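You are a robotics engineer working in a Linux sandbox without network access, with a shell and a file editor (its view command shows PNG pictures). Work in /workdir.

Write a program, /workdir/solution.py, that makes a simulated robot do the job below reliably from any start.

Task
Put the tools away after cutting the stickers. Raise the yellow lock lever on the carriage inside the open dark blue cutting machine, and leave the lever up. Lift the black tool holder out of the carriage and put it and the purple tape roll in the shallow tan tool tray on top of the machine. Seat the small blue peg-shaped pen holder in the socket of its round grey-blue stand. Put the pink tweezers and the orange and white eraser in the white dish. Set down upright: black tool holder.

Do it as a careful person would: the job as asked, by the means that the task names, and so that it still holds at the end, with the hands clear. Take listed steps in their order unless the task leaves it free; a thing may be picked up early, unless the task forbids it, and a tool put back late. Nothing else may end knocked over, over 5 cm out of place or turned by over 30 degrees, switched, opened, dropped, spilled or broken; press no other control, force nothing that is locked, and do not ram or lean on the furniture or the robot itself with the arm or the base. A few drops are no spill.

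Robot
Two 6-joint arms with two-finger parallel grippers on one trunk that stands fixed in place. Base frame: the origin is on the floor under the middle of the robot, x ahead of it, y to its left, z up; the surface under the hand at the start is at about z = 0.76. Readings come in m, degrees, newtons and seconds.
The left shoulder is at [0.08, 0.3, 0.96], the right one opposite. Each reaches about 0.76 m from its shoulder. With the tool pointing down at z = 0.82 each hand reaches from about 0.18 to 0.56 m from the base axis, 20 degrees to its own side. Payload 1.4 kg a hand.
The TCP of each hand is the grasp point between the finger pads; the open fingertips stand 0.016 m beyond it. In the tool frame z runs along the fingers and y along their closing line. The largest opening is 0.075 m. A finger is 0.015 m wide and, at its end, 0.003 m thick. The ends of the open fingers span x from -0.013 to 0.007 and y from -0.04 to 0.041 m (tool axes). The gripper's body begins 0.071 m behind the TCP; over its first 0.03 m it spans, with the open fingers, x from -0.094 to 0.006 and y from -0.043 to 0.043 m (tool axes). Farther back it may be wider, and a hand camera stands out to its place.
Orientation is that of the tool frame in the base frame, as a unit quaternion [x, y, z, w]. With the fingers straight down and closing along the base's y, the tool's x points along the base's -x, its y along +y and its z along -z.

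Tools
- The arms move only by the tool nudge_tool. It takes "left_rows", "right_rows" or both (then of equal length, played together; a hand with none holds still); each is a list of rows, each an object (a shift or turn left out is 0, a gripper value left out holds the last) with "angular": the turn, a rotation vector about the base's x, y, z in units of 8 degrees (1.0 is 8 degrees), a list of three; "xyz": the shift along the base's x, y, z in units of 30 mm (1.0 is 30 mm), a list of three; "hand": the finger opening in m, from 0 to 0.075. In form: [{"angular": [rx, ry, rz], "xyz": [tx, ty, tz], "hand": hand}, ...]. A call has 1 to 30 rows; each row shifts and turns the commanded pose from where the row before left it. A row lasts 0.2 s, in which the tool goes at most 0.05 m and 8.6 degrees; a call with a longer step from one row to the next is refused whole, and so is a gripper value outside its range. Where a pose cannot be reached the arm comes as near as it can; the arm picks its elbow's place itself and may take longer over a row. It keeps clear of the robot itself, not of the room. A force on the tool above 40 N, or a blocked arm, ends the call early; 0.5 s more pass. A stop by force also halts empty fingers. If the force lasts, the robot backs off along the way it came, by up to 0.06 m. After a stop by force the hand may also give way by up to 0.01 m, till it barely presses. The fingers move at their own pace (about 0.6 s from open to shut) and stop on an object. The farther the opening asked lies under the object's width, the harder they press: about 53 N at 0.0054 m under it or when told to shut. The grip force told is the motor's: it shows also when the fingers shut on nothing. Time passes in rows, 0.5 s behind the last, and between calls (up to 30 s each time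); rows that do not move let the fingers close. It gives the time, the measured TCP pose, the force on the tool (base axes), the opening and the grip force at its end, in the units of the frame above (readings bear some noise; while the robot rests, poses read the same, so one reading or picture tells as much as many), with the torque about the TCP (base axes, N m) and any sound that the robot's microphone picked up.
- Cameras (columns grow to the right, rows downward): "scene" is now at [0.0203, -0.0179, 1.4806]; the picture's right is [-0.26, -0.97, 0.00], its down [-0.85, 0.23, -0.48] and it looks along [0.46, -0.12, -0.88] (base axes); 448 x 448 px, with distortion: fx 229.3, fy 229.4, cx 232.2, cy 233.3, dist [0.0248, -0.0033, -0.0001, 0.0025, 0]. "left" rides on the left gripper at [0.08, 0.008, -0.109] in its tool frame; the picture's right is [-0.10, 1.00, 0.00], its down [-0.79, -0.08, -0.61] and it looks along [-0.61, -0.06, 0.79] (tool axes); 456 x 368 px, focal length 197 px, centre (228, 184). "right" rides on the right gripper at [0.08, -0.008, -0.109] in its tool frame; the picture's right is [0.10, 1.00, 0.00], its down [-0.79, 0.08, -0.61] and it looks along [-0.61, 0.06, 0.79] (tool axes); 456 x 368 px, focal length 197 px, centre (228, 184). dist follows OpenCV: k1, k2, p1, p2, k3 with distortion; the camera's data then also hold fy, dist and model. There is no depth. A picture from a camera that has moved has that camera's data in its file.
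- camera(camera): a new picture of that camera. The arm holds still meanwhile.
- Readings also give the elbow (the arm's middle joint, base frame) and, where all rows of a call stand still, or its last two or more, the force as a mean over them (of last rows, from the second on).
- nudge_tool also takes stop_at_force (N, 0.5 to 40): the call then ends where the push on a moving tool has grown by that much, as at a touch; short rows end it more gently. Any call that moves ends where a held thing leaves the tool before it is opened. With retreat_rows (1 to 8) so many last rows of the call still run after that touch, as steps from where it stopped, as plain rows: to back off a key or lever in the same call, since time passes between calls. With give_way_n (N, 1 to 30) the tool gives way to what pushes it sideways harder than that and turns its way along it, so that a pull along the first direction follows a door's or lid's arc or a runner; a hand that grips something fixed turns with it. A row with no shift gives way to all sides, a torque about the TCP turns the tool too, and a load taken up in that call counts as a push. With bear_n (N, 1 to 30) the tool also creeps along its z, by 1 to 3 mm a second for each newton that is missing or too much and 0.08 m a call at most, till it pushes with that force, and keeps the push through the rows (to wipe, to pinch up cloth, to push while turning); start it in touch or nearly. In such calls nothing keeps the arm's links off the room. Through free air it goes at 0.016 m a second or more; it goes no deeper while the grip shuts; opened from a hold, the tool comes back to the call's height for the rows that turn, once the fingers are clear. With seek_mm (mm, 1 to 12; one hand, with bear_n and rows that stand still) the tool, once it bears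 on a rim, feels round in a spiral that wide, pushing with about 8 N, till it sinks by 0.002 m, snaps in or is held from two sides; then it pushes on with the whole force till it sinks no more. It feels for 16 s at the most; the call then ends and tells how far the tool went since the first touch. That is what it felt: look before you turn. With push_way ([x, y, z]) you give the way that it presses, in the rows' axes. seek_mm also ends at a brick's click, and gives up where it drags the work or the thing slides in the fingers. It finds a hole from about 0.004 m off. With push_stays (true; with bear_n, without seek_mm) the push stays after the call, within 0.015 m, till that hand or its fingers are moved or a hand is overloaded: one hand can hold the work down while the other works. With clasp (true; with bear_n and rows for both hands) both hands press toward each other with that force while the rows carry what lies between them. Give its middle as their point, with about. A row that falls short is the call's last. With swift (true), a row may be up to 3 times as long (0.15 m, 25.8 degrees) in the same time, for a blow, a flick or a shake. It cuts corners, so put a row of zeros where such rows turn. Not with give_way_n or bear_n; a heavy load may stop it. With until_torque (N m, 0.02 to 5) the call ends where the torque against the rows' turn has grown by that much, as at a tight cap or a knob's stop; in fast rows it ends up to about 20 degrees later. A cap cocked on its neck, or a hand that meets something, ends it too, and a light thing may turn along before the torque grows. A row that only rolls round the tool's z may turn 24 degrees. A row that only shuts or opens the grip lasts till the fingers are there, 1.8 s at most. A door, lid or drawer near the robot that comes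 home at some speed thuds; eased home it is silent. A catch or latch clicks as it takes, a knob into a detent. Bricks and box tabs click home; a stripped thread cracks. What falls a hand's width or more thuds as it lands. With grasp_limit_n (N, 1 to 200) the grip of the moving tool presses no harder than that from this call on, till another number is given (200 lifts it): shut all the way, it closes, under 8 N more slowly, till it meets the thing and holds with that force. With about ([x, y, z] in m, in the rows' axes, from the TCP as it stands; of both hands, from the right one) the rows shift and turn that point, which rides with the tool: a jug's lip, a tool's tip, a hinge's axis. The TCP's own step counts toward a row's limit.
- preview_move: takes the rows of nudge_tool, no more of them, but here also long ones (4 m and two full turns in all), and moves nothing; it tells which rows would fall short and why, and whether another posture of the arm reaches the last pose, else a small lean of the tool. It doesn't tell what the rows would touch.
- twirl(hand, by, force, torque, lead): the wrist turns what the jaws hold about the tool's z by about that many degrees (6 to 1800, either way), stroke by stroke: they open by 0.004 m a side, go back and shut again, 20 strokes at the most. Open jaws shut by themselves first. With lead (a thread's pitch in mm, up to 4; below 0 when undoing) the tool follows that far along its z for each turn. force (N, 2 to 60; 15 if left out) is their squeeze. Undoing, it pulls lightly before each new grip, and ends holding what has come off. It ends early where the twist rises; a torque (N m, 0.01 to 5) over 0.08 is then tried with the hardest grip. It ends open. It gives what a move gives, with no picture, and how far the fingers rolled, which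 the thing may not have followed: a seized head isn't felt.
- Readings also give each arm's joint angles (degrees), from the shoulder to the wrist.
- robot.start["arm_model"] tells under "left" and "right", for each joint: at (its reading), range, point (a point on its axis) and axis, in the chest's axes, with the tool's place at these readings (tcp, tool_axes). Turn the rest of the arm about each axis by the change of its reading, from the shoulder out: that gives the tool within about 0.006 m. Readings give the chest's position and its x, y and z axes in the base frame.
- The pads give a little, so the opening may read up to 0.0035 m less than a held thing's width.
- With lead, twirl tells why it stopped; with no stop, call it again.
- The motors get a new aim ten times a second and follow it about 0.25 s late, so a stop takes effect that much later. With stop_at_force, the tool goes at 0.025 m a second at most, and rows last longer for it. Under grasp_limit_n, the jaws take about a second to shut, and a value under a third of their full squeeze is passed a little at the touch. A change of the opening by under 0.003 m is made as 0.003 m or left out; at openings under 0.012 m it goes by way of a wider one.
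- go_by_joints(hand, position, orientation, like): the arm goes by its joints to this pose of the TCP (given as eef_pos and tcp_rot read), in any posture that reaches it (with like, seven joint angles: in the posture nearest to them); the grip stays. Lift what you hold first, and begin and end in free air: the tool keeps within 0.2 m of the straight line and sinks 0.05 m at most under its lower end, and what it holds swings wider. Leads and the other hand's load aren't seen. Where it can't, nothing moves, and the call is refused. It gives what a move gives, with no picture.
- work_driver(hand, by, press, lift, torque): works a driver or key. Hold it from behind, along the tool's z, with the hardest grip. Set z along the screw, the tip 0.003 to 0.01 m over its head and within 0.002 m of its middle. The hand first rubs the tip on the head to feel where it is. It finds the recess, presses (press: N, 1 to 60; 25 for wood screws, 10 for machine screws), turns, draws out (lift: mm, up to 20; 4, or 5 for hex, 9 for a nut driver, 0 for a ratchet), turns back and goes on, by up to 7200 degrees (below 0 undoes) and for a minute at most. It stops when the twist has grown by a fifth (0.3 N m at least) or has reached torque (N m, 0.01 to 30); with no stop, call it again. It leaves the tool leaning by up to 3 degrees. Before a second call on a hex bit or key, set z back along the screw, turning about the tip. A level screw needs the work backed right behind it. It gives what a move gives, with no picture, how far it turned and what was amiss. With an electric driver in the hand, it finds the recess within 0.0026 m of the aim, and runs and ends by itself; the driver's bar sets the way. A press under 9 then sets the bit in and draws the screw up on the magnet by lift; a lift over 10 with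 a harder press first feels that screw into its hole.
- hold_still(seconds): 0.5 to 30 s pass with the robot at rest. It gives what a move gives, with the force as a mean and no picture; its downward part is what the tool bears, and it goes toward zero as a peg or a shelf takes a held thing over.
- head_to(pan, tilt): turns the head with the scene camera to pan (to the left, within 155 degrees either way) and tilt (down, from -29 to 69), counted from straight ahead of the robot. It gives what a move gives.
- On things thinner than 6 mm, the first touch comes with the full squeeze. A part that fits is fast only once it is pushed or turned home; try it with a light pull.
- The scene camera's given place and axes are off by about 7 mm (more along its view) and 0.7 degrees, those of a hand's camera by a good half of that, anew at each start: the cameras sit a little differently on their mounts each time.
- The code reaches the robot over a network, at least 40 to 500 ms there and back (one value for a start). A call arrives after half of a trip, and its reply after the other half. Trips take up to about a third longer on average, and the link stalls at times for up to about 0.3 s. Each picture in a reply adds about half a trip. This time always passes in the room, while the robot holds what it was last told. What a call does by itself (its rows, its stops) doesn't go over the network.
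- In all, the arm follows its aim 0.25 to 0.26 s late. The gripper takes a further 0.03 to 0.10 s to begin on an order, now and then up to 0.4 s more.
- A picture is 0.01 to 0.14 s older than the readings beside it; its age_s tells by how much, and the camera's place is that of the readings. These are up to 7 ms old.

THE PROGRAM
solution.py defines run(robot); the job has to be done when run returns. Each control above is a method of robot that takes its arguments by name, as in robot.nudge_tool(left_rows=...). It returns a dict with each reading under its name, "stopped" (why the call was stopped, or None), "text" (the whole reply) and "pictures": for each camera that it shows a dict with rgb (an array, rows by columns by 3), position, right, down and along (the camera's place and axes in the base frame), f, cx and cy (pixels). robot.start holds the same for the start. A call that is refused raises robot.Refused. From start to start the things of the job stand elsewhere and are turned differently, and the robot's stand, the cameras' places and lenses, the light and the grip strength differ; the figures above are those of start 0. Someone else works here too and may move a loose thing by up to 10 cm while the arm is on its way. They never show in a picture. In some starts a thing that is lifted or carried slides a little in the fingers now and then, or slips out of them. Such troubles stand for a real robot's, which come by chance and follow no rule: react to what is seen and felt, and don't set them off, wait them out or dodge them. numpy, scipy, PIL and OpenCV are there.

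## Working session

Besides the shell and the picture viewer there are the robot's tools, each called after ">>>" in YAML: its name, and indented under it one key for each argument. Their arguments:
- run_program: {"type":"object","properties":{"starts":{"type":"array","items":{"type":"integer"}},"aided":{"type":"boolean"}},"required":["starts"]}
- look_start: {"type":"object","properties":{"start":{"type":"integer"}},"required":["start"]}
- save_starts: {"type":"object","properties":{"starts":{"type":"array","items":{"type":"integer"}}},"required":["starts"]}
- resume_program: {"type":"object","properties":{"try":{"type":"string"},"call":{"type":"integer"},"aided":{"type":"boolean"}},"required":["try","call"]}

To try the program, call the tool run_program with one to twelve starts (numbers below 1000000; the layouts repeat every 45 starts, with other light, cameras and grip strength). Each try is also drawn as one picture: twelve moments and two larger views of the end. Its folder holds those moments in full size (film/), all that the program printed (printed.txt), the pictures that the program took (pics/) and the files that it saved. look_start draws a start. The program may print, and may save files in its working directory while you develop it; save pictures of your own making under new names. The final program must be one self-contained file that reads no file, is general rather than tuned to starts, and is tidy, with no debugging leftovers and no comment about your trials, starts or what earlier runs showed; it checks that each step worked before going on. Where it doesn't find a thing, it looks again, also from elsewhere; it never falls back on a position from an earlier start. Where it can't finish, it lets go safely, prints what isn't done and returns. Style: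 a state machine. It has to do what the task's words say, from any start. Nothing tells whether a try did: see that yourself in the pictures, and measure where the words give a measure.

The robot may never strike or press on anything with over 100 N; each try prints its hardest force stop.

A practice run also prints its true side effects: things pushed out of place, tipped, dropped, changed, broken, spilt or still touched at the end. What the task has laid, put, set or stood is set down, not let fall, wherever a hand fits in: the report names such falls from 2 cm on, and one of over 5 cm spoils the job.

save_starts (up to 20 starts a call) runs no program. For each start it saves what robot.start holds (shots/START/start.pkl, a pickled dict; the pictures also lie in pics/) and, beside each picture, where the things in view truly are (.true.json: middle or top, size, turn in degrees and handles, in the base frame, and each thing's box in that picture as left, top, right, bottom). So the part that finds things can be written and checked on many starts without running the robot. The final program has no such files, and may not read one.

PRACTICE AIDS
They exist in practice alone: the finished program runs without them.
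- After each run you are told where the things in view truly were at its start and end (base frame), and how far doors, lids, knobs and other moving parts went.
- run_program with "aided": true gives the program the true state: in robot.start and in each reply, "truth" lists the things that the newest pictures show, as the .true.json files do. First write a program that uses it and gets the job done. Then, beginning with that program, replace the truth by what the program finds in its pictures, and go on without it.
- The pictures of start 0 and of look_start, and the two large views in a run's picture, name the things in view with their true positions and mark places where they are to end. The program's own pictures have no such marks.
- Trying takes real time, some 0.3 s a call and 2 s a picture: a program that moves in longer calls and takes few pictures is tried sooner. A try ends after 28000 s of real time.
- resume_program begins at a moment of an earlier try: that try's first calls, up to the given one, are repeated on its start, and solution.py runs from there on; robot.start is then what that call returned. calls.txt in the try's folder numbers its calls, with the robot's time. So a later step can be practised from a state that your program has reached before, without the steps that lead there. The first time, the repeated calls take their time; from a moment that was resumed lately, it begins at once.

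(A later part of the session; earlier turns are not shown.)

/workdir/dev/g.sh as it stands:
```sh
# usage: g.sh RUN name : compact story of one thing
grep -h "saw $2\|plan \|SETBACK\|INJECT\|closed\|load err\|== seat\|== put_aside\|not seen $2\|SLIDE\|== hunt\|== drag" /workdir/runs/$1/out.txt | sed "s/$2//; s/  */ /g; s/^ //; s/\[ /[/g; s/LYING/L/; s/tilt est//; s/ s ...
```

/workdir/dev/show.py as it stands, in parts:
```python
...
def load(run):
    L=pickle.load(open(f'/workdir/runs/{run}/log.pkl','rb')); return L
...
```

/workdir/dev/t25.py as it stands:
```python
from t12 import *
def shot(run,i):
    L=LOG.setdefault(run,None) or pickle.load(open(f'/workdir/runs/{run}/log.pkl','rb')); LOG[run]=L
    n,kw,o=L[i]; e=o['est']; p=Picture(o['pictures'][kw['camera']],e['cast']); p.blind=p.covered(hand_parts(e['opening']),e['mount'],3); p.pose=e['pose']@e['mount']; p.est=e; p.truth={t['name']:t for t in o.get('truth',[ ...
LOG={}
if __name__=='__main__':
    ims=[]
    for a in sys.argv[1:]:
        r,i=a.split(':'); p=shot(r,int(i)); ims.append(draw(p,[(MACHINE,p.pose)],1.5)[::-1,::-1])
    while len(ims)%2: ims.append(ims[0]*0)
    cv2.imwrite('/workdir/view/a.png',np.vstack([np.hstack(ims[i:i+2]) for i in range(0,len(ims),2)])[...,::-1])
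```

View /workdir/view/a.png

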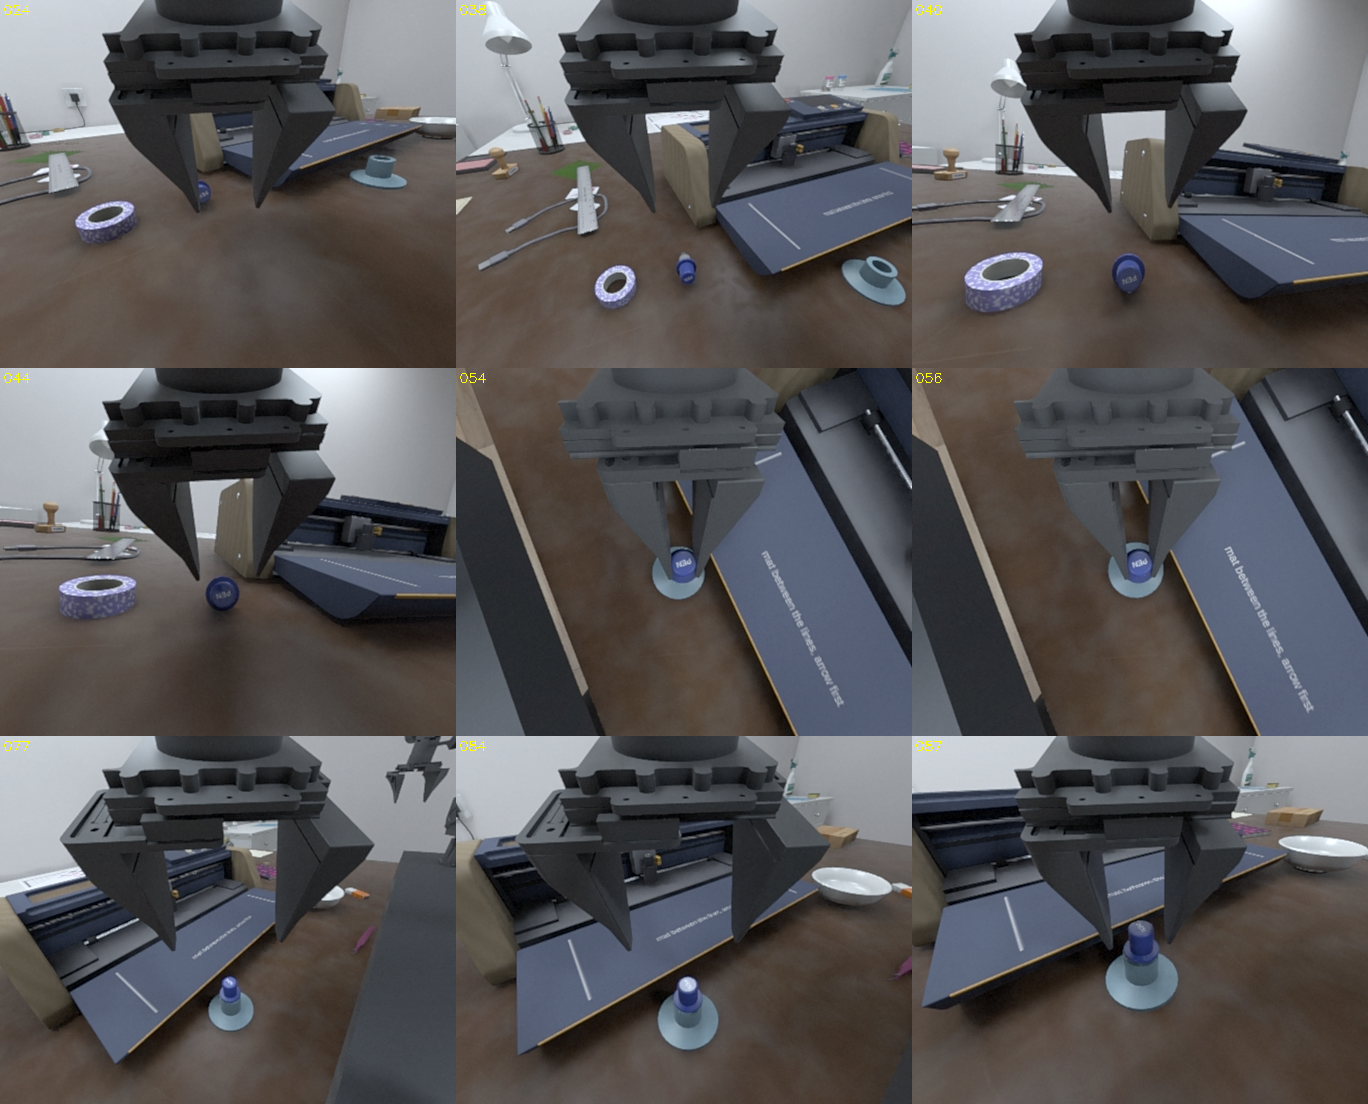

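```bash
cd /workdir && bash dev/g.sh 031_start25 "pen holder" | paste -d'|' - - -; echo; bash dev/g.sh 031_start34 "pen holder" 60 135| paste -d'|' - - -
```

```text
11 0.77 [-222 285 785] hd 0 err [-0.3 -0.4]|24 closed 16.5|29 INJECT topple [-211.5 301.5 760. ]
32 0.64 [-137 290 772] hd -154 L err [9.5 2.1]|34 0.78* [-134 284 772] hd 163 L err [12.5 -4.1]|34 plan left 2:-17/35
36 0.83* [-133 284 776] hd -18 L err [13.8 -3.7]|36 plan left 3:-18/39|38 0.82* [-134 284 776] hd -19 L err [12.8 -4. ]
41 0.80 [-133 285 775] hd -21 L err [14.1 -2.7]|46 closed 25.4|47 SLIDE? tool xyz, tilt [5. -2. -15.9 76.4] w 25.4
47 == put_aside |50 load err [3.1 3.7 -21.8]  74.7 true 152 w 25.4|52 load err [7.2 3.3 -17.5]  74.9 true 151 w 25.4
64 0.91 [-299 -59 772] hd 9 L err [-0.7 -2.9]|67 0.83 [-296 -57 775] hd 17 L err [2.3 -1. ]|67 plan left 7:17/64
69 not seen None|69 0.74* [-297 -55 775] hd 16 L err [1.6 0.4]|72 not seen None
77 closed 16.5|81 load err [-2.4 3. -4. ]  0.3 true 2 w 16.5|83 load err [-1. -0.3 -3.3]  0.5 true 1 w 16.5
84 == seat |86 load err [0. 1.5 -3.2]  0.3 true 0 w 16.5|111 closed 16.5
116 INJECT topple [-190.9 368.2 760. ]|119 not seen None|121 0.82 [-209 352 772] hd -140 L err [1.4 0.5]
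123 0.83* [-209 352 772] hd -143 L err [1.9 0.4]|123 plan left 2:37/35|125 0.84* [-201 359 774] hd 39 L err [9.1 8.1]
125 plan left 4:39/34|127 0.94* [-209 353 773] hd -144 L err [1.7 1.7]|127 plan left 2:36/35
129 1.00* [-208 354 773] hd -143 L err [2.6 2.5]|132 0.92* [-205 358 772] hd -142 L err [5.2 6.1]|135 closed 25.1
136 SETBACK the fingers did not get the |140 not seen None|142 0.95* [-209 353 772] hd -142 L err [1.2 1.5]
142 plan left 5:44/51/r-19|144 0.85* [-212 353 775] hd -135 L err [-1.6 1.3]|144 plan left 5:48/-9/r-10
146 0.90* [-210 354 773] hd -144 L err [1. 2.4]|146 plan left 3:31/51/r19|148 1.00* [-203 360 770] hd -144 L err [7.3 8.5]
151 not seen None|151 0.72* [-202 359 772] hd -142 L err [8. 8.]|161 closed 25.4
162 SETBACK the fingers did not get the |166 not seen None|168 1.00* [-211 356 772] hd -145 L err [0.9 2.1]
168 plan left 5:43/36/r-29|170 0.88* [-209 358 772] hd -148 L err [2.9 3.4]|173 0.84* [-213 356 778] hd 37 L err [-1.8 2.3]
173 SETBACK someone has moved the |177 not seen None|180 0.95* [-209 355 775] hd 37 L err [2.7 1.2]
180 plan left 5:35/9/r-10|182 0.89* [-209 355 775] hd 37 L err [2.3 1.7]|185 0.91* [-211 355 777] hd 37 L err [0.5 1.4]
196 closed 25.7|197 == put_aside |199 load err [-2.3 2.8 1.5]  74.6 true 75 w 25.7
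201 load err [-2.9 3.8 0.8]  74.1 true 75 w 25.7|214 not seen 0.40 [-219.9 330.8 771.9]|216 0.84* [-205 324 772] hd -39 L err [1.1 -0.2]
216 plan left 2:-39/35|218 1.00* [-206 325 773] hd -39 L err [0.1 0.4]|221 1.00* [-202 323 771] hd -38 L err [4.2 -1.8]
228 closed 25.7|229 SETBACK the fingers did not get the |233 not seen None
236 0.89* [-204 326 772] hd -39 L err [1.1 -0.1]|236 plan left 3:144/-28/r10|239 0.96* [-204 326 772] hd -38 L err [1.2 0.3]
242 0.97* [-204 328 775] hd -37 L err [1.1 1.7]|253 closed 16.2|257 load err [-3.6 2.1 -3.1]  1.1 true 3 w 16.2
257 == seat |259 load err [-0.3 0.1 -0.1]  1.0 true 3 w 16.2|293 closed 16.5
298 INJECT topple [-267.7 344.1 760. ]|301 not seen 0.44 [-244.7 324.1 771.9]|303 0.85 [-251 327 772] hd -36 L err [-1.1 1.6]
305 0.86 [-246 324 772] hd -34 L err [3.1 -1.4]|305 plan left 3:-37/-22/r-10|307 0.92* [-254 329 777] hd -37 L err [-4.2 3.6]
310 0.93* [-254 330 777] hd -37 L err [-4.8 5. ]|312 closed 16.5|313 SLIDE? tool xyz, tilt [-6.9 0. 3.8 -2.1] w 16.5
316 load err [-3.6 -0.3 -1.6]  0.7 true 1 w 16.5|316 == seat |318 load err [-2.2 -0.9 -0.5]  0.3 true 1 w 16.5
347 closed 16.5|352 INJECT topple [-261.9 308.5 760. ]|355 0.76 [-233 284 772] hd -38 L err [1.5 1.6]
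357 0.87 [-231 281 772] hd -24 L err [3.6 -0.8]|357 plan left 5:-27/-13/r-10|359 0.84* [-236 284 772] hd -25 L err [-1.6 1.5]
362 0.85* [-236 284 773] hd -25 L err [-1.9 2.3]|367 closed 16.5|371 load err [0.6 1.5 -4.5]  0.4 true 2 w 16.5
371 == seat |373 load err [0.5 1.8 -3.3]  0.3 true 2 w 16.5|

73 closed 16.5|78 INJECT topple [-177.3 293.7 760. ]|82 not seen 0.45 [-147.8 381.3 785. ]
84 not seen 0.42 [-145.7 382.6 785. ]|86 not seen 0.48 [-149.3 381.8 785. ]|88 not seen 0.51 [-145.1 373.6 785. ]
90 not seen 0.49 [-129.5 405.1 771.9]|90 == hunt |92 0.78 [-156 237 772] hd 152 L err [11.5 -5.8]
94 0.79 [-159 240 772] hd 176 L err [8.7 -3. ]|94 SETBACK there is no way to take the |97 not seen 0.44 [-147.2 381.9 785. ]
99 0.75 [-156 240 772] hd 165 L err [12. -2.8]|99 SETBACK there is no way to take the |102 not seen 0.44 [-149. 381.1 785. ]
104 0.75* [-173 244 785] hd -0 err [-5.1 1.5]|104 plan left 1:-60/26|106 0.74 [-160 231 772] hd 118 L err [8.3 -12.4]
106 plan left 3:116/-31/r-10|109 0.90 [-170 242 785] hd 0 err [-2. -1.]|109 plan left 1:-70/23
112 0.77 [-164 231 772] hd 111 L err [4.2 -12. ]|112 plan left 3:111/-31|115 0.90* [-168 243 783] hd -0 err [-0.5 -0.5]
115 SETBACK can't pin down the place of the |119 not seen 0.44 [-148.1 382. 785. ]|121 0.76* [-156 239 772] hd 166 L err [11.8 -3.7]
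121 SETBACK there is no way to take the |124 not seen 0.44 [-148.5 382.2 785. ]|126 0.79 [-155 240 772] hd 170 L err [12.5 -3.2]
126 SETBACK there is no way to take the |129 not seen 0.47 [-147.6 381.9 785. ]|131 0.79 [-155 239 772] hd 165 L err [12.9 -3.5]
131 SETBACK there is no way to take the |134 not seen 0.43 [-147.7 381.8 785. ]|
```

```bash
cd /workdir/dev && cat t26.py | head -30; python - <<'E'
import pickle
L=pickle.load(open('/workdir/runs/031_start25/log.pkl','rb'))
for i in (0,36,132):
  for t in L[i][2]['truth']:
    if t['name'] in('pen holder','contour holder','holder stand'): print(i,t)
E
```

```text
from t25 import *
RUNS=['015_start12','015_start2','015_start25','015_start4']
def cases(kinds,held=False,far=.26):
    for r in RUNS:
        shot(r,[i for i,l in enumerate(pickle.load(open(f'/workdir/runs/{r}/log.pkl','rb'))) if l[0]=='camera' and 'est' in l[2]][0])
        for i,(n,kw,o) in enumerate(LOG[r]):
            if n!='camera' or 'est' not in o or 'sure' not in o['est']: continue
            e=o['est']; T={t['name']:t for t in o.get('truth',[])}
            for k in kinds:
                t=T.get(NAMES[k]); ld=e['load'] and e['load'][0]==k.name
                if not t or 'centre' not in t or bool(ld)!=held: continue
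                p=shot(r,i); c=apply(p.B,t['centre'])
                if np.linalg.norm(c-p.pose[:3,3])<far and (held or c[2]<.79) and p.shows(p.pixels(c[None],p.pose),0)[0] or held: yield r[4:],i,k,p,c,t
def refine(s,p,contrast,doubt):
    cam=inverse(s.pose)@p.pose; mid=apply(inverse(s.pose),s.middle)
    m=Match(Outline(s.kind.parts,contrast),p,cam,doubt,mid,reaches=(4,3,2,2))
    return Sighting(s.kind,p.pose@inverse(m.camera),s.floor,s.score),m
C={TAPE:(0,0,.25),PEN:(0,0,.35),ERASER:(0,.4,-.3),DISH:(.7,0,0),STAND:(0,-.15,.15)}
if __name__=='__main__':
  for k in (TAPE,PEN,ERASER,STAND,DISH):
    print(k.name)
    n=0
    for r,i,k,p,c,t in cases([k],far=.2 if k is not DISH else .3):
        if not p.est['sure']: continue
        if p.est['load']: p.blind|=p.covered([q for kk in K.values() if kk.name==p.est['load'][0] for q in kk.parts],inverse(p.est['load'][1])@p.est['mount'],4)
        P=p.pose; out=[]
        for dz in (0,.007,-.007):
            p.pose=moved(P,dz*UP); S=[s for s in sightings(k,p) if apart(s.middle,c)<.05]
            if not S: out.append('none'); continue
            s2,m=refine(S[0],p,C[k],doubt_of((0,0,3 if k is ERASER else 0),(5,5,5)) if S[0].upright else doubt_of(1,5))
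0 {'name': 'contour holder', 'centre': [0.544, 0.558, 0.829], 'size': [0.027, 0.027, 0.05], 'yaw': -45.0, 'tilt': 0, 'foot_top_z': [0.804, 0.854]}
0 {'name': 'pen holder', 'centre': [0.193, 0.596, 0.785], 'size': [0.027, 0.027, 0.05], 'yaw': 50.0, 'tilt': 0, 'foot_top_z': [0.76, 0.81]}
0 {'name': 'holder stand', 'top': [0.311, 0.453, 0.764], 'size': [0.018, 0.018], 'yaw': -45.0}
0 {'name': 'holder stand', 'centre': [0.311, 0.453, 0.775], 'size': [0.06, 0.06, 0.03], 'yaw': -45.0, 'tilt': 0, 'foot_top_z': [0.76, 0.79]}
36 {'name': 'contour holder', 'centre': [0.544, 0.558, 0.829], 'size': [0.027, 0.027, 0.05], 'yaw': -45.0, 'tilt': 0, 'foot_top_z': [0.804, 0.854]}
36 {'name': 'pen holder', 'centre': [0.244, 0.651, 0.785], 'size': [0.027, 0.027, 0.05], 'yaw': -147.0, 'tilt': 180, 'foot_top_z': [0.76, 0.81]}
36 {'name': 'holder stand', 'top': [0.311, 0.453, 0.764], 'size': [0.018, 0.018], 'yaw': -45.0}
36 {'name': 'holder stand', 'centre': [0.311, 0.453, 0.775], 'size': [0.06, 0.06, 0.03], 'yaw': -45.0, 'tilt': 0, 'foot_top_z': [0.76, 0.79]}
132 {'name': 'contour holder', 'centre': [0.544, 0.558, 0.829], 'size': [0.027, 0.027, 0.05], 'yaw': -45.0, 'tilt': 0, 'foot_top_z': [0.804, 0.854]}
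132 {'name': 'pen holder', 'centre': [0.154, 0.651, 0.772], 'size': [0.027, 0.027, 0.05], 'yaw': -163.0, 'tilt': 73, 'foot_top_z': [0.747, 0.797]}
132 {'name': 'holder stand', 'top': [0.313, 0.454, 0.764], 'size': [0.018, 0.018], 'yaw': -43.0}
132 {'name': 'holder stand', 'centre': [0.313, 0.454, 0.775], 'size': [0.06, 0.06, 0.03], 'yaw': -43.0, 'tilt': 0, 'foot_top_z': [0.76, 0.79]}
```

```bash
cd /workdir && ls && wc -l src/*.py && cat dev/faults.json && ls runs | tail -5
```

```text
dev
pics
runs
shots
solution.py
src
src_bak1
src_bak2
src_bak3
src_bak4
src_bak5
src_bak6
src_bak7
start0
view
   110 src/p1_geometry.py
   245 src/p2_pictures.py
    98 src/p3_models.py
   292 src/p4_arm.py
   276 src/p5_things.py
   361 src/p6_planning.py
   632 src/p7_job.py
  2014 total
{"drill":["pen holder",4]}
030_start170
031_start1
031_start12
031_start25
031_start34
```

```bash
cd /workdir && cat src/p1*.py src/p2*.py
```

```text
"""Puts the tools of a sticker cutting machine away.

The head camera finds the machine and the loose things. The hands' cameras then measure, against
the machine's edges, where the hands truly are and where each thing lies. The class Job at the end
is the state machine that does the steps in their order:

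    prepare -> survey -> choose -> unlock
                                -> approach -> extract or grasp -> carry -> seat or set_down -> check

The states hunt, drag and put_aside deal with things that are missing or lie badly. A step that
fails raises a Setback, which leads to recover and, if nothing helps, to give_up.
"""
from collections import Counter, defaultdict
from contextlib import suppress
from copy import copy
from itertools import product

import cv2
import numpy as np
from scipy.ndimage import gaussian_filter1d
from scipy.spatial.transform import Rotation

MM = 1e-3
DEG = np.pi / 180
UP = np.array([0.0, 0.0, 1.0])


# ---------------------------------------------------------------- geometry
# Poses are 4 x 4 matrices, twists are (turn, shift); both may come in batches.

def unit(vector):
    vector = np.asarray(vector, float)
    return vector / (np.linalg.norm(vector, axis=-1, keepdims=True) + 1e-12)


def apart(one, other):
    """The level distance between two places."""
    return np.linalg.norm((one - other)[..., :2], axis=-1)


def turn(vector):
    vector = np.asarray(vector, float)
    return Rotation.from_rotvec(vector.reshape(-1, 3).copy()).as_matrix().reshape(vector.shape + (3,))


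def frame(rotation=np.eye(3), origin=np.zeros(3)):
    batch = np.broadcast_shapes(np.shape(rotation)[:-2], np.shape(origin)[:-1])
    pose = np.zeros(batch + (4, 4))
    pose[..., :3, :3], pose[..., :3, 3], pose[..., 3, 3] = rotation, origin, 1
    return pose


def times(matrix, vector):
    return np.einsum("...ij,...j->...i", matrix, vector)


def inverse(pose):
    back = np.swapaxes(pose[..., :3, :3], -1, -2)
    return frame(back, -times(back, pose[..., :3, 3]))


def apply(pose, points):
    return times(pose[..., :3, :3], np.asarray(points, float)) + pose[..., :3, 3]


def moved(pose, shift):
    return frame(pose[..., :3, :3], pose[..., :3, 3] + shift)


def twisted(pose, twist, pivot=None):
    """The pose turned about the pivot (by default its own origin), then shifted."""
    pivot = pose[..., :3, 3] if pivot is None else pivot
    rotation = turn(twist[..., :3])
    return frame(rotation, pivot - times(rotation, pivot) + twist[..., 3:]) @ pose


def twist_between(start, end):
    rotation = end[..., :3, :3] @ np.swapaxes(start[..., :3, :3], -1, -2)
    vector = Rotation.from_matrix(rotation.reshape(-1, 3, 3)).as_rotvec()
    return np.concatenate([vector.reshape(rotation.shape[:-1]), end[..., :3, 3] - start[..., :3, 3]], -1)


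def doubt_of(angle, length):
    """The covariance of a twist, from its spread in degrees and mm (one value or three each)."""
    return np.diag(np.r_[np.ones(3) * angle * DEG, np.ones(3) * length * MM] ** 2 + 1e-14)


def yawed(heading):
    return turn(np.multiply.outer(heading, UP) * DEG)


def heading_of(pose):
    return np.arctan2(pose[1, 0], pose[0, 0]) / DEG


def aim(heading, lean):
    """Tool axes: the fingers swing from straight down toward the heading (degrees)."""
    return yawed(heading) @ turn(np.multiply.outer(lean, [0, -DEG, 0])) @ np.diag([-1.0, 1.0, -1.0])


def cuboid(xs, ys, zs):
    """The corners of a box, from its extents in mm."""
    return np.array([(x, y, z) for x in xs for y in ys for z in zs]) * MM


def lathe(*rings):
    """Points round a convex turned part, from (radius, height) pairs in mm."""
    angles = np.arange(0, 360, 10) * DEG
    return np.concatenate([np.c_[r * np.cos(angles), r * np.sin(angles), angles * 0 + z]
                           for r, z in rings]) * MM


# ---------------------------------------------------------------- pictures

def colour_cast(rgb):
    """The camera's gain in each colour, from the bright grey parts of a picture."""
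    pixels = np.asarray(rgb, float).reshape(-1, 3) + 1
    light = pixels.mean(1)
    grey = (pixels.max(1) < 250) & (np.ptp(pixels, axis=1) < 0.25 * light)
    if grey.sum() < 500:
        return np.ones(3)
    grey &= light >= np.percentile(light[grey], 60)
    return np.median(pixels[grey] / light[grey, None], axis=0)


def sample(image, pixels):
    flat = pixels.reshape(-1, 2).astype(np.float32)
    grid = np.r_[flat, np.zeros((1024 - len(flat) % 1024, 2), np.float32)].reshape(-1, 1024, 2)
    values = cv2.remap(image, grid, None, cv2.INTER_LINEAR, borderMode=cv2.BORDER_REPLICATE)
    depth = image.shape[2:]
    return values.reshape(-1, *depth)[:len(flat)].reshape(pixels.shape[:-1] + depth)


class Picture:
    """A picture as three layers (light, red - green, blue - green), with its camera."""

    def __init__(self, shot, cast):
        rgb = (np.asarray(shot["rgb"]) / cast).astype(np.float32)
        self.layers = np.dstack([rgb.mean(2), rgb[..., 0] - rgb[..., 1], rgb[..., 2] - rgb[..., 1]])
        axes = Rotation.from_matrix(np.c_[shot["right"], shot["down"], shot["along"]])
        self.pose = frame(axes.as_matrix(), shot["position"])
        self.focal = np.array([shot["f"], shot.get("fy", shot["f"])])
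        self.centre = np.array([shot["cx"], shot["cy"]]) - 0.5
        self.distortion = np.array(shot.get("dist", np.zeros(5)), float)
        self.blind = np.zeros(rgb.shape[:2], bool)
        self.sure = True

    def pixels(self, points, camera):
        """Where points fall, given the camera's pose in their frame; far off if behind it."""
        local = (points - camera[:3, 3]) @ camera[:3, :3]
        flat = np.clip(local[..., :2] / np.maximum(local[..., 2:], 1e-4), -3, 3)
        if self.distortion.any():
            k1, k2, p1, p2, k3 = self.distortion
            x, y = np.moveaxis(np.clip(flat, -1.6, 1.6), -1, 0)
            r = x * x + y * y
            radial = 1 + r * (k1 + r * (k2 + r * k3))
            flat = np.stack([x * radial + 2 * p1 * x * y + p2 * (r + 2 * x * x),
                             y * radial + 2 * p2 * x * y + p1 * (r + 2 * y * y)], -1)
        return flat * self.focal + self.centre

    def hits(self, pixel, height):
        """Where the ray through a pixel meets a level plane."""
        flat = cv2.undistortPoints(np.float64([[(pixel - self.centre) / self.focal]]), np.eye(3), self.distortion)
        ray = self.pose[:3, :3] @ np.r_[flat.ravel(), 1]
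        distance = (height - self.pose[2, 3]) / (ray[2] or 1e-9)
        return self.pose[:3, 3] + ray * (distance if distance > 0 else 1e3)

    def shows(self, pixels, border=3):
        size = np.array(self.blind.shape[::-1])
        inside = ((pixels > border) & (pixels < size - 1 - border)).all(-1)
        index = np.where(inside[..., None], pixels + 0.5, 0).astype(int)
        return inside & ~self.blind[index[..., 1], index[..., 0]]

    def grazes(self, point, angle=15):
        """Whether the point is seen from too low down to tell how far away it is."""
        return unit(self.pose[:3, 3] - point)[2] < np.sin(angle * DEG)

    def covered(self, parts, camera, margin=0, window=np.s_[0:, 0:]):
        """The pixels (of a window) that convex parts cover."""
        mask = np.zeros(self.blind[window].shape, np.uint8)
        for part in parts:
            part = part[apply(inverse(camera), part)[:, 2] > 0.01]
            if len(part) > 2:
                pixels = self.pixels(part, camera) - [window[1].start, window[0].start]
                cv2.fillConvexPoly(mask, cv2.convexHull(np.round(pixels * 8).astype(np.int32)), 1, shift=3)
        return cv2.dilate(mask, np.ones((2 * margin + 1,) * 2, np.uint8)) > 0

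    def without(self, parts):
        """A copy that is blind where convex parts lie."""
        rest = copy(self)
        rest.blind = self.blind | self.covered(parts, self.pose, 2)
        return rest


class Edges:
    """Straight edges of a body, each with the contrast expected across it.

    A row holds both ends in mm, the contrast in the three layers, and 1 for a
    thin line or 0 for a step. The blocks are boxes that may hide the edges.
    """

    def __init__(self, rows, blocks=()):
        rows = np.array(rows, float)
        self.start, self.end = rows[:, :3] * MM, rows[:, 3:6] * MM
        self.contrast, self.thin = rows[:, 6:9], rows[:, 9] > 0
        self.blocks = np.reshape(blocks, (-1, 2, 3)) * MM

    def samples(self, picture, camera, gap):
        """Visible points about a gap (pixels) apart: edge numbers, places, normals in the picture."""
        points = np.linspace(self.start, self.end, 120, axis=1)
        pixels = picture.pixels(points, camera)
        steps = np.gradient(pixels, axis=1)
        keep = picture.shows(pixels, 4)
        run = np.cumsum(np.linalg.norm(steps, axis=2) * keep, axis=1)
        keep &= np.diff((run / gap + 0.5).astype(int), axis=1, prepend=0) > 0
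        edge, place = np.nonzero(keep)
        rays = points[edge, place] - camera[:3, 3]
        bounds = (self.blocks[:, :, None] - camera[:3, 3]) / np.where(rays == 0, 1e-9, rays)
        enter, leave = bounds.min(1).max(-1), bounds.max(1).min(-1)
        hidden = (enter < leave) & (leave > 0) & ((1 - enter) * np.linalg.norm(rays, axis=1) > 4 * MM)
        edge, place = edge[~hidden.any(0)], place[~hidden.any(0)]
        normals = unit(steps[edge, place])[:, ::-1] * [-1, 1]
        return edge, points[edge, place], normals, self.contrast[edge], self.thin[edge]


class Outline:
    """The outline of a thing made of convex parts, each with its contrast to what lies behind."""

    def __init__(self, parts, contrasts):
        self.parts, self.contrasts = parts, np.array(contrasts, float)

    def samples(self, picture, camera, gap):
        found, hulls = [], []
        for number, part in enumerate(self.parts):
            pixels = picture.pixels(part, camera).astype(np.float32)
            ring = cv2.convexHull(pixels, returnPoints=False)[:, 0]
            hulls.append(pixels[ring])
            ring = np.r_[ring, ring[0]]
            steps = np.diff(pixels[ring], axis=0)
            run = np.r_[0, np.cumsum(np.linalg.norm(steps, axis=1))]
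            for length in np.arange(gap / 4, run[-1], max(gap / 2, run[-1] / 50)):
                i = np.searchsorted(run, length) - 1
                share = (length - run[i]) / (run[i + 1] - run[i])
                point = part[ring[i]] + share * (part[ring[i + 1]] - part[ring[i]])
                found.append((number, *point, -steps[i, 1], steps[i, 0]))
        found = np.reshape(found, (-1, 6))
        pixels = picture.pixels(found[:, 1:4], camera)
        keep = picture.shows(pixels)
        for number, hull in enumerate(hulls):
            depth = np.array([cv2.pointPolygonTest(hull, tuple(p), True) for p in pixels])
            keep &= (found[:, 0] == number) | (depth < -0.7)
        found = found[keep]
        contrasts, points, inward = self.contrasts[found[:, 0].astype(int)], found[:, 1:4], unit(found[:, 4:])
        sector = (np.arctan2(*inward.T) / (45 * DEG) + 4).astype(int)
        # A colour bleeds beyond its outline by a third of a pixel.
        bleeding = 0.3 * (contrasts[:, 0] == 0) * apply(inverse(camera), points)[:, 2] / picture.focal[0]
        points = points - bleeding[:, None] * inward @ camera[:3, :2].T
        return sector, points, inward, contrasts, np.zeros(len(found), bool)


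def contrast_profiles(picture, pixels, normals, thin, reach):
    """The contrast in each layer, and the brightness, at half-pixel steps across edges."""
    offsets = np.arange(-reach - 4, reach + 4.01, 0.5)
    along = np.linspace(-2, 2, 5)[:, None] * (normals[:, ::-1] * [1, -1])[:, None, None]
    grid = pixels[:, None, None] + offsets[:, None, None] * normals[:, None, None] + along
    profile = sample(picture.layers, grid).mean(2)
    step = 4.5 * gaussian_filter1d(profile, 1.8, axis=1, order=1)
    line = -14 * gaussian_filter1d(profile, 2.6, axis=1, order=2, truncate=6)
    light = gaussian_filter1d(profile[..., 0], 5, axis=1) + 15
    return offsets, np.where(thin[:, None, None], line, step), light


def find_edges(body, picture, camera, reach):
    """Searches across the body's edges for the contrast that they should have."""
    edge, points, normals, contrast, thin = body.samples(picture, camera, 7)
    pixels = picture.pixels(points, camera)
    if not len(edge):
        return edge, points, pixels, normals, thin
    offsets, profile, light = contrast_profiles(picture, pixels, normals, thin, reach)
    response = np.einsum("nok,nk->no", profile, contrast) / (contrast ** 2).sum(1)[:, None]
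    before, peak, after = response[:, :-2], response[:, 1:-1], response[:, 2:]
    offsets, strength = offsets[1:-1], peak / light[:, 1:-1]
    fits = (peak > before) & (peak >= after) & (strength > 0.35) & (abs(offsets) <= reach)
    merit = fits * np.minimum(strength, 1) * np.exp(-0.5 * (offsets / reach) ** 2)
    exact = offsets + 0.25 * (before - after) / np.minimum(before - 2 * peak + after, -1e-6)
    best = np.arange(len(edge)), merit.argmax(1)
    return edge, points, pixels + exact[best][:, None] * normals, normals, fits[best]


class Match:
    """A camera pose in a body's frame, refined until the body's edges lie on the picture's.

    The pose is sought as a twist from the guess about the pivot; doubt is that
    twist's covariance. The score is the share of the visible edges that was found.
    """

    def __init__(self, body, picture, guess, doubt, pivot, twist=np.zeros(6), reaches=(5, 3, 2, 2)):
        self.twist, self.score, self.count = twist, 0.0, 0
        self.camera = twisted(guess, twist, pivot)
        trust = np.linalg.inv(doubt)
        for reach in reaches:
            edge, points, seen, normals, found = find_edges(body, picture, self.camera, reach)
            if found.sum() < 8:
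                return
            edge, points, seen, normals = edge[found], points[found], seen[found], normals[found]

            def misses(trial):
                return ((picture.pixels(points, twisted(guess, trial, pivot)) - seen) * normals).sum(1)

            for _ in range(3):
                miss = misses(self.twist)
                slope = np.array([misses(self.twist + d) - miss for d in np.eye(6) * 1e-5]).T / 1e-5
                weight = 1 / (0.4 ** 2 * (1 + np.bincount(edge)[edge] / 8) * (1 + (4 * miss / reach) ** 2))
                self.information = slope.T @ (weight[:, None] * slope)
                self.twist = self.twist - np.linalg.solve(self.information + trust,
                                                          slope.T @ (weight * miss) + trust @ self.twist)
            self.camera = twisted(guess, self.twist, pivot)
        self.count = int((abs(misses(self.twist)) < 1.2).sum())
        self.score = self.count / len(found)


def rough_twists(body, picture, guess, doubt, pivot):
    """A few distinct twists that lay the edges roughly right, by a shrinking random search."""
    edge, points, normals, contrast, thin = body.samples(picture, guess, 14)
    if len(edge) < 8:
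        return []
    random = np.random.default_rng(0)
    scale = np.linalg.cholesky(doubt).T
    weight = np.bincount(edge)[edge] ** -0.5
    contrast = contrast / (contrast ** 2).sum(1)[:, None]
    trials = np.r_[np.zeros((1, 6)), random.normal(size=(3000, 6))]
    for blur, step in ((2.5, 0.3), (1.8, 0.15), (1.2, 0.07), (1.0, 0)):
        twists = trials @ scale
        turned = np.einsum("kji,knj->kni", turn(twists[:, :3]), points - pivot - twists[:, None, 3:])
        pixels = picture.pixels(turned + pivot, guess)
        layers = cv2.GaussianBlur(picture.layers, (0, 0), blur)
        before, on, after = (sample(layers, pixels + s * (1.3 * blur + 0.5) * normals) for s in (-1, 0, 1))
        seen = np.where(thin[:, None], (2 * on - before - after) * 0.8 * blur, (after - before) * 1.1)
        response = (seen * contrast).sum(2) / ((before + on + after)[..., 0] / 3 + 15)
        merit = (np.clip(response, -0.3, 0.9) * picture.shows(pixels)) @ weight / weight.sum()
        trials = trials[np.argsort(0.003 * (trials ** 2).sum(1) - merit)]
        if step:
            trials = np.r_[trials[:60], np.repeat(trials[:60], 20, 0) + step * random.normal(size=(1200, 6))]
    distinct = []
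    for trial in trials[:400]:
        if len(distinct) < 4 and all(abs(trial - other).max() > 0.4 for other in distinct):
            distinct.append(trial)
    return [trial @ scale for trial in distinct]


def search(body, picture, guess, doubt, pivot):
    """The best match of a body that may lie many pixels from where it is expected."""
    twists = rough_twists(body, picture, guess, doubt, pivot) or [np.zeros(6)]
    return max((Match(body, picture, guess, doubt, pivot, twist) for twist in twists),
               key=lambda match: match.score * match.count)
```

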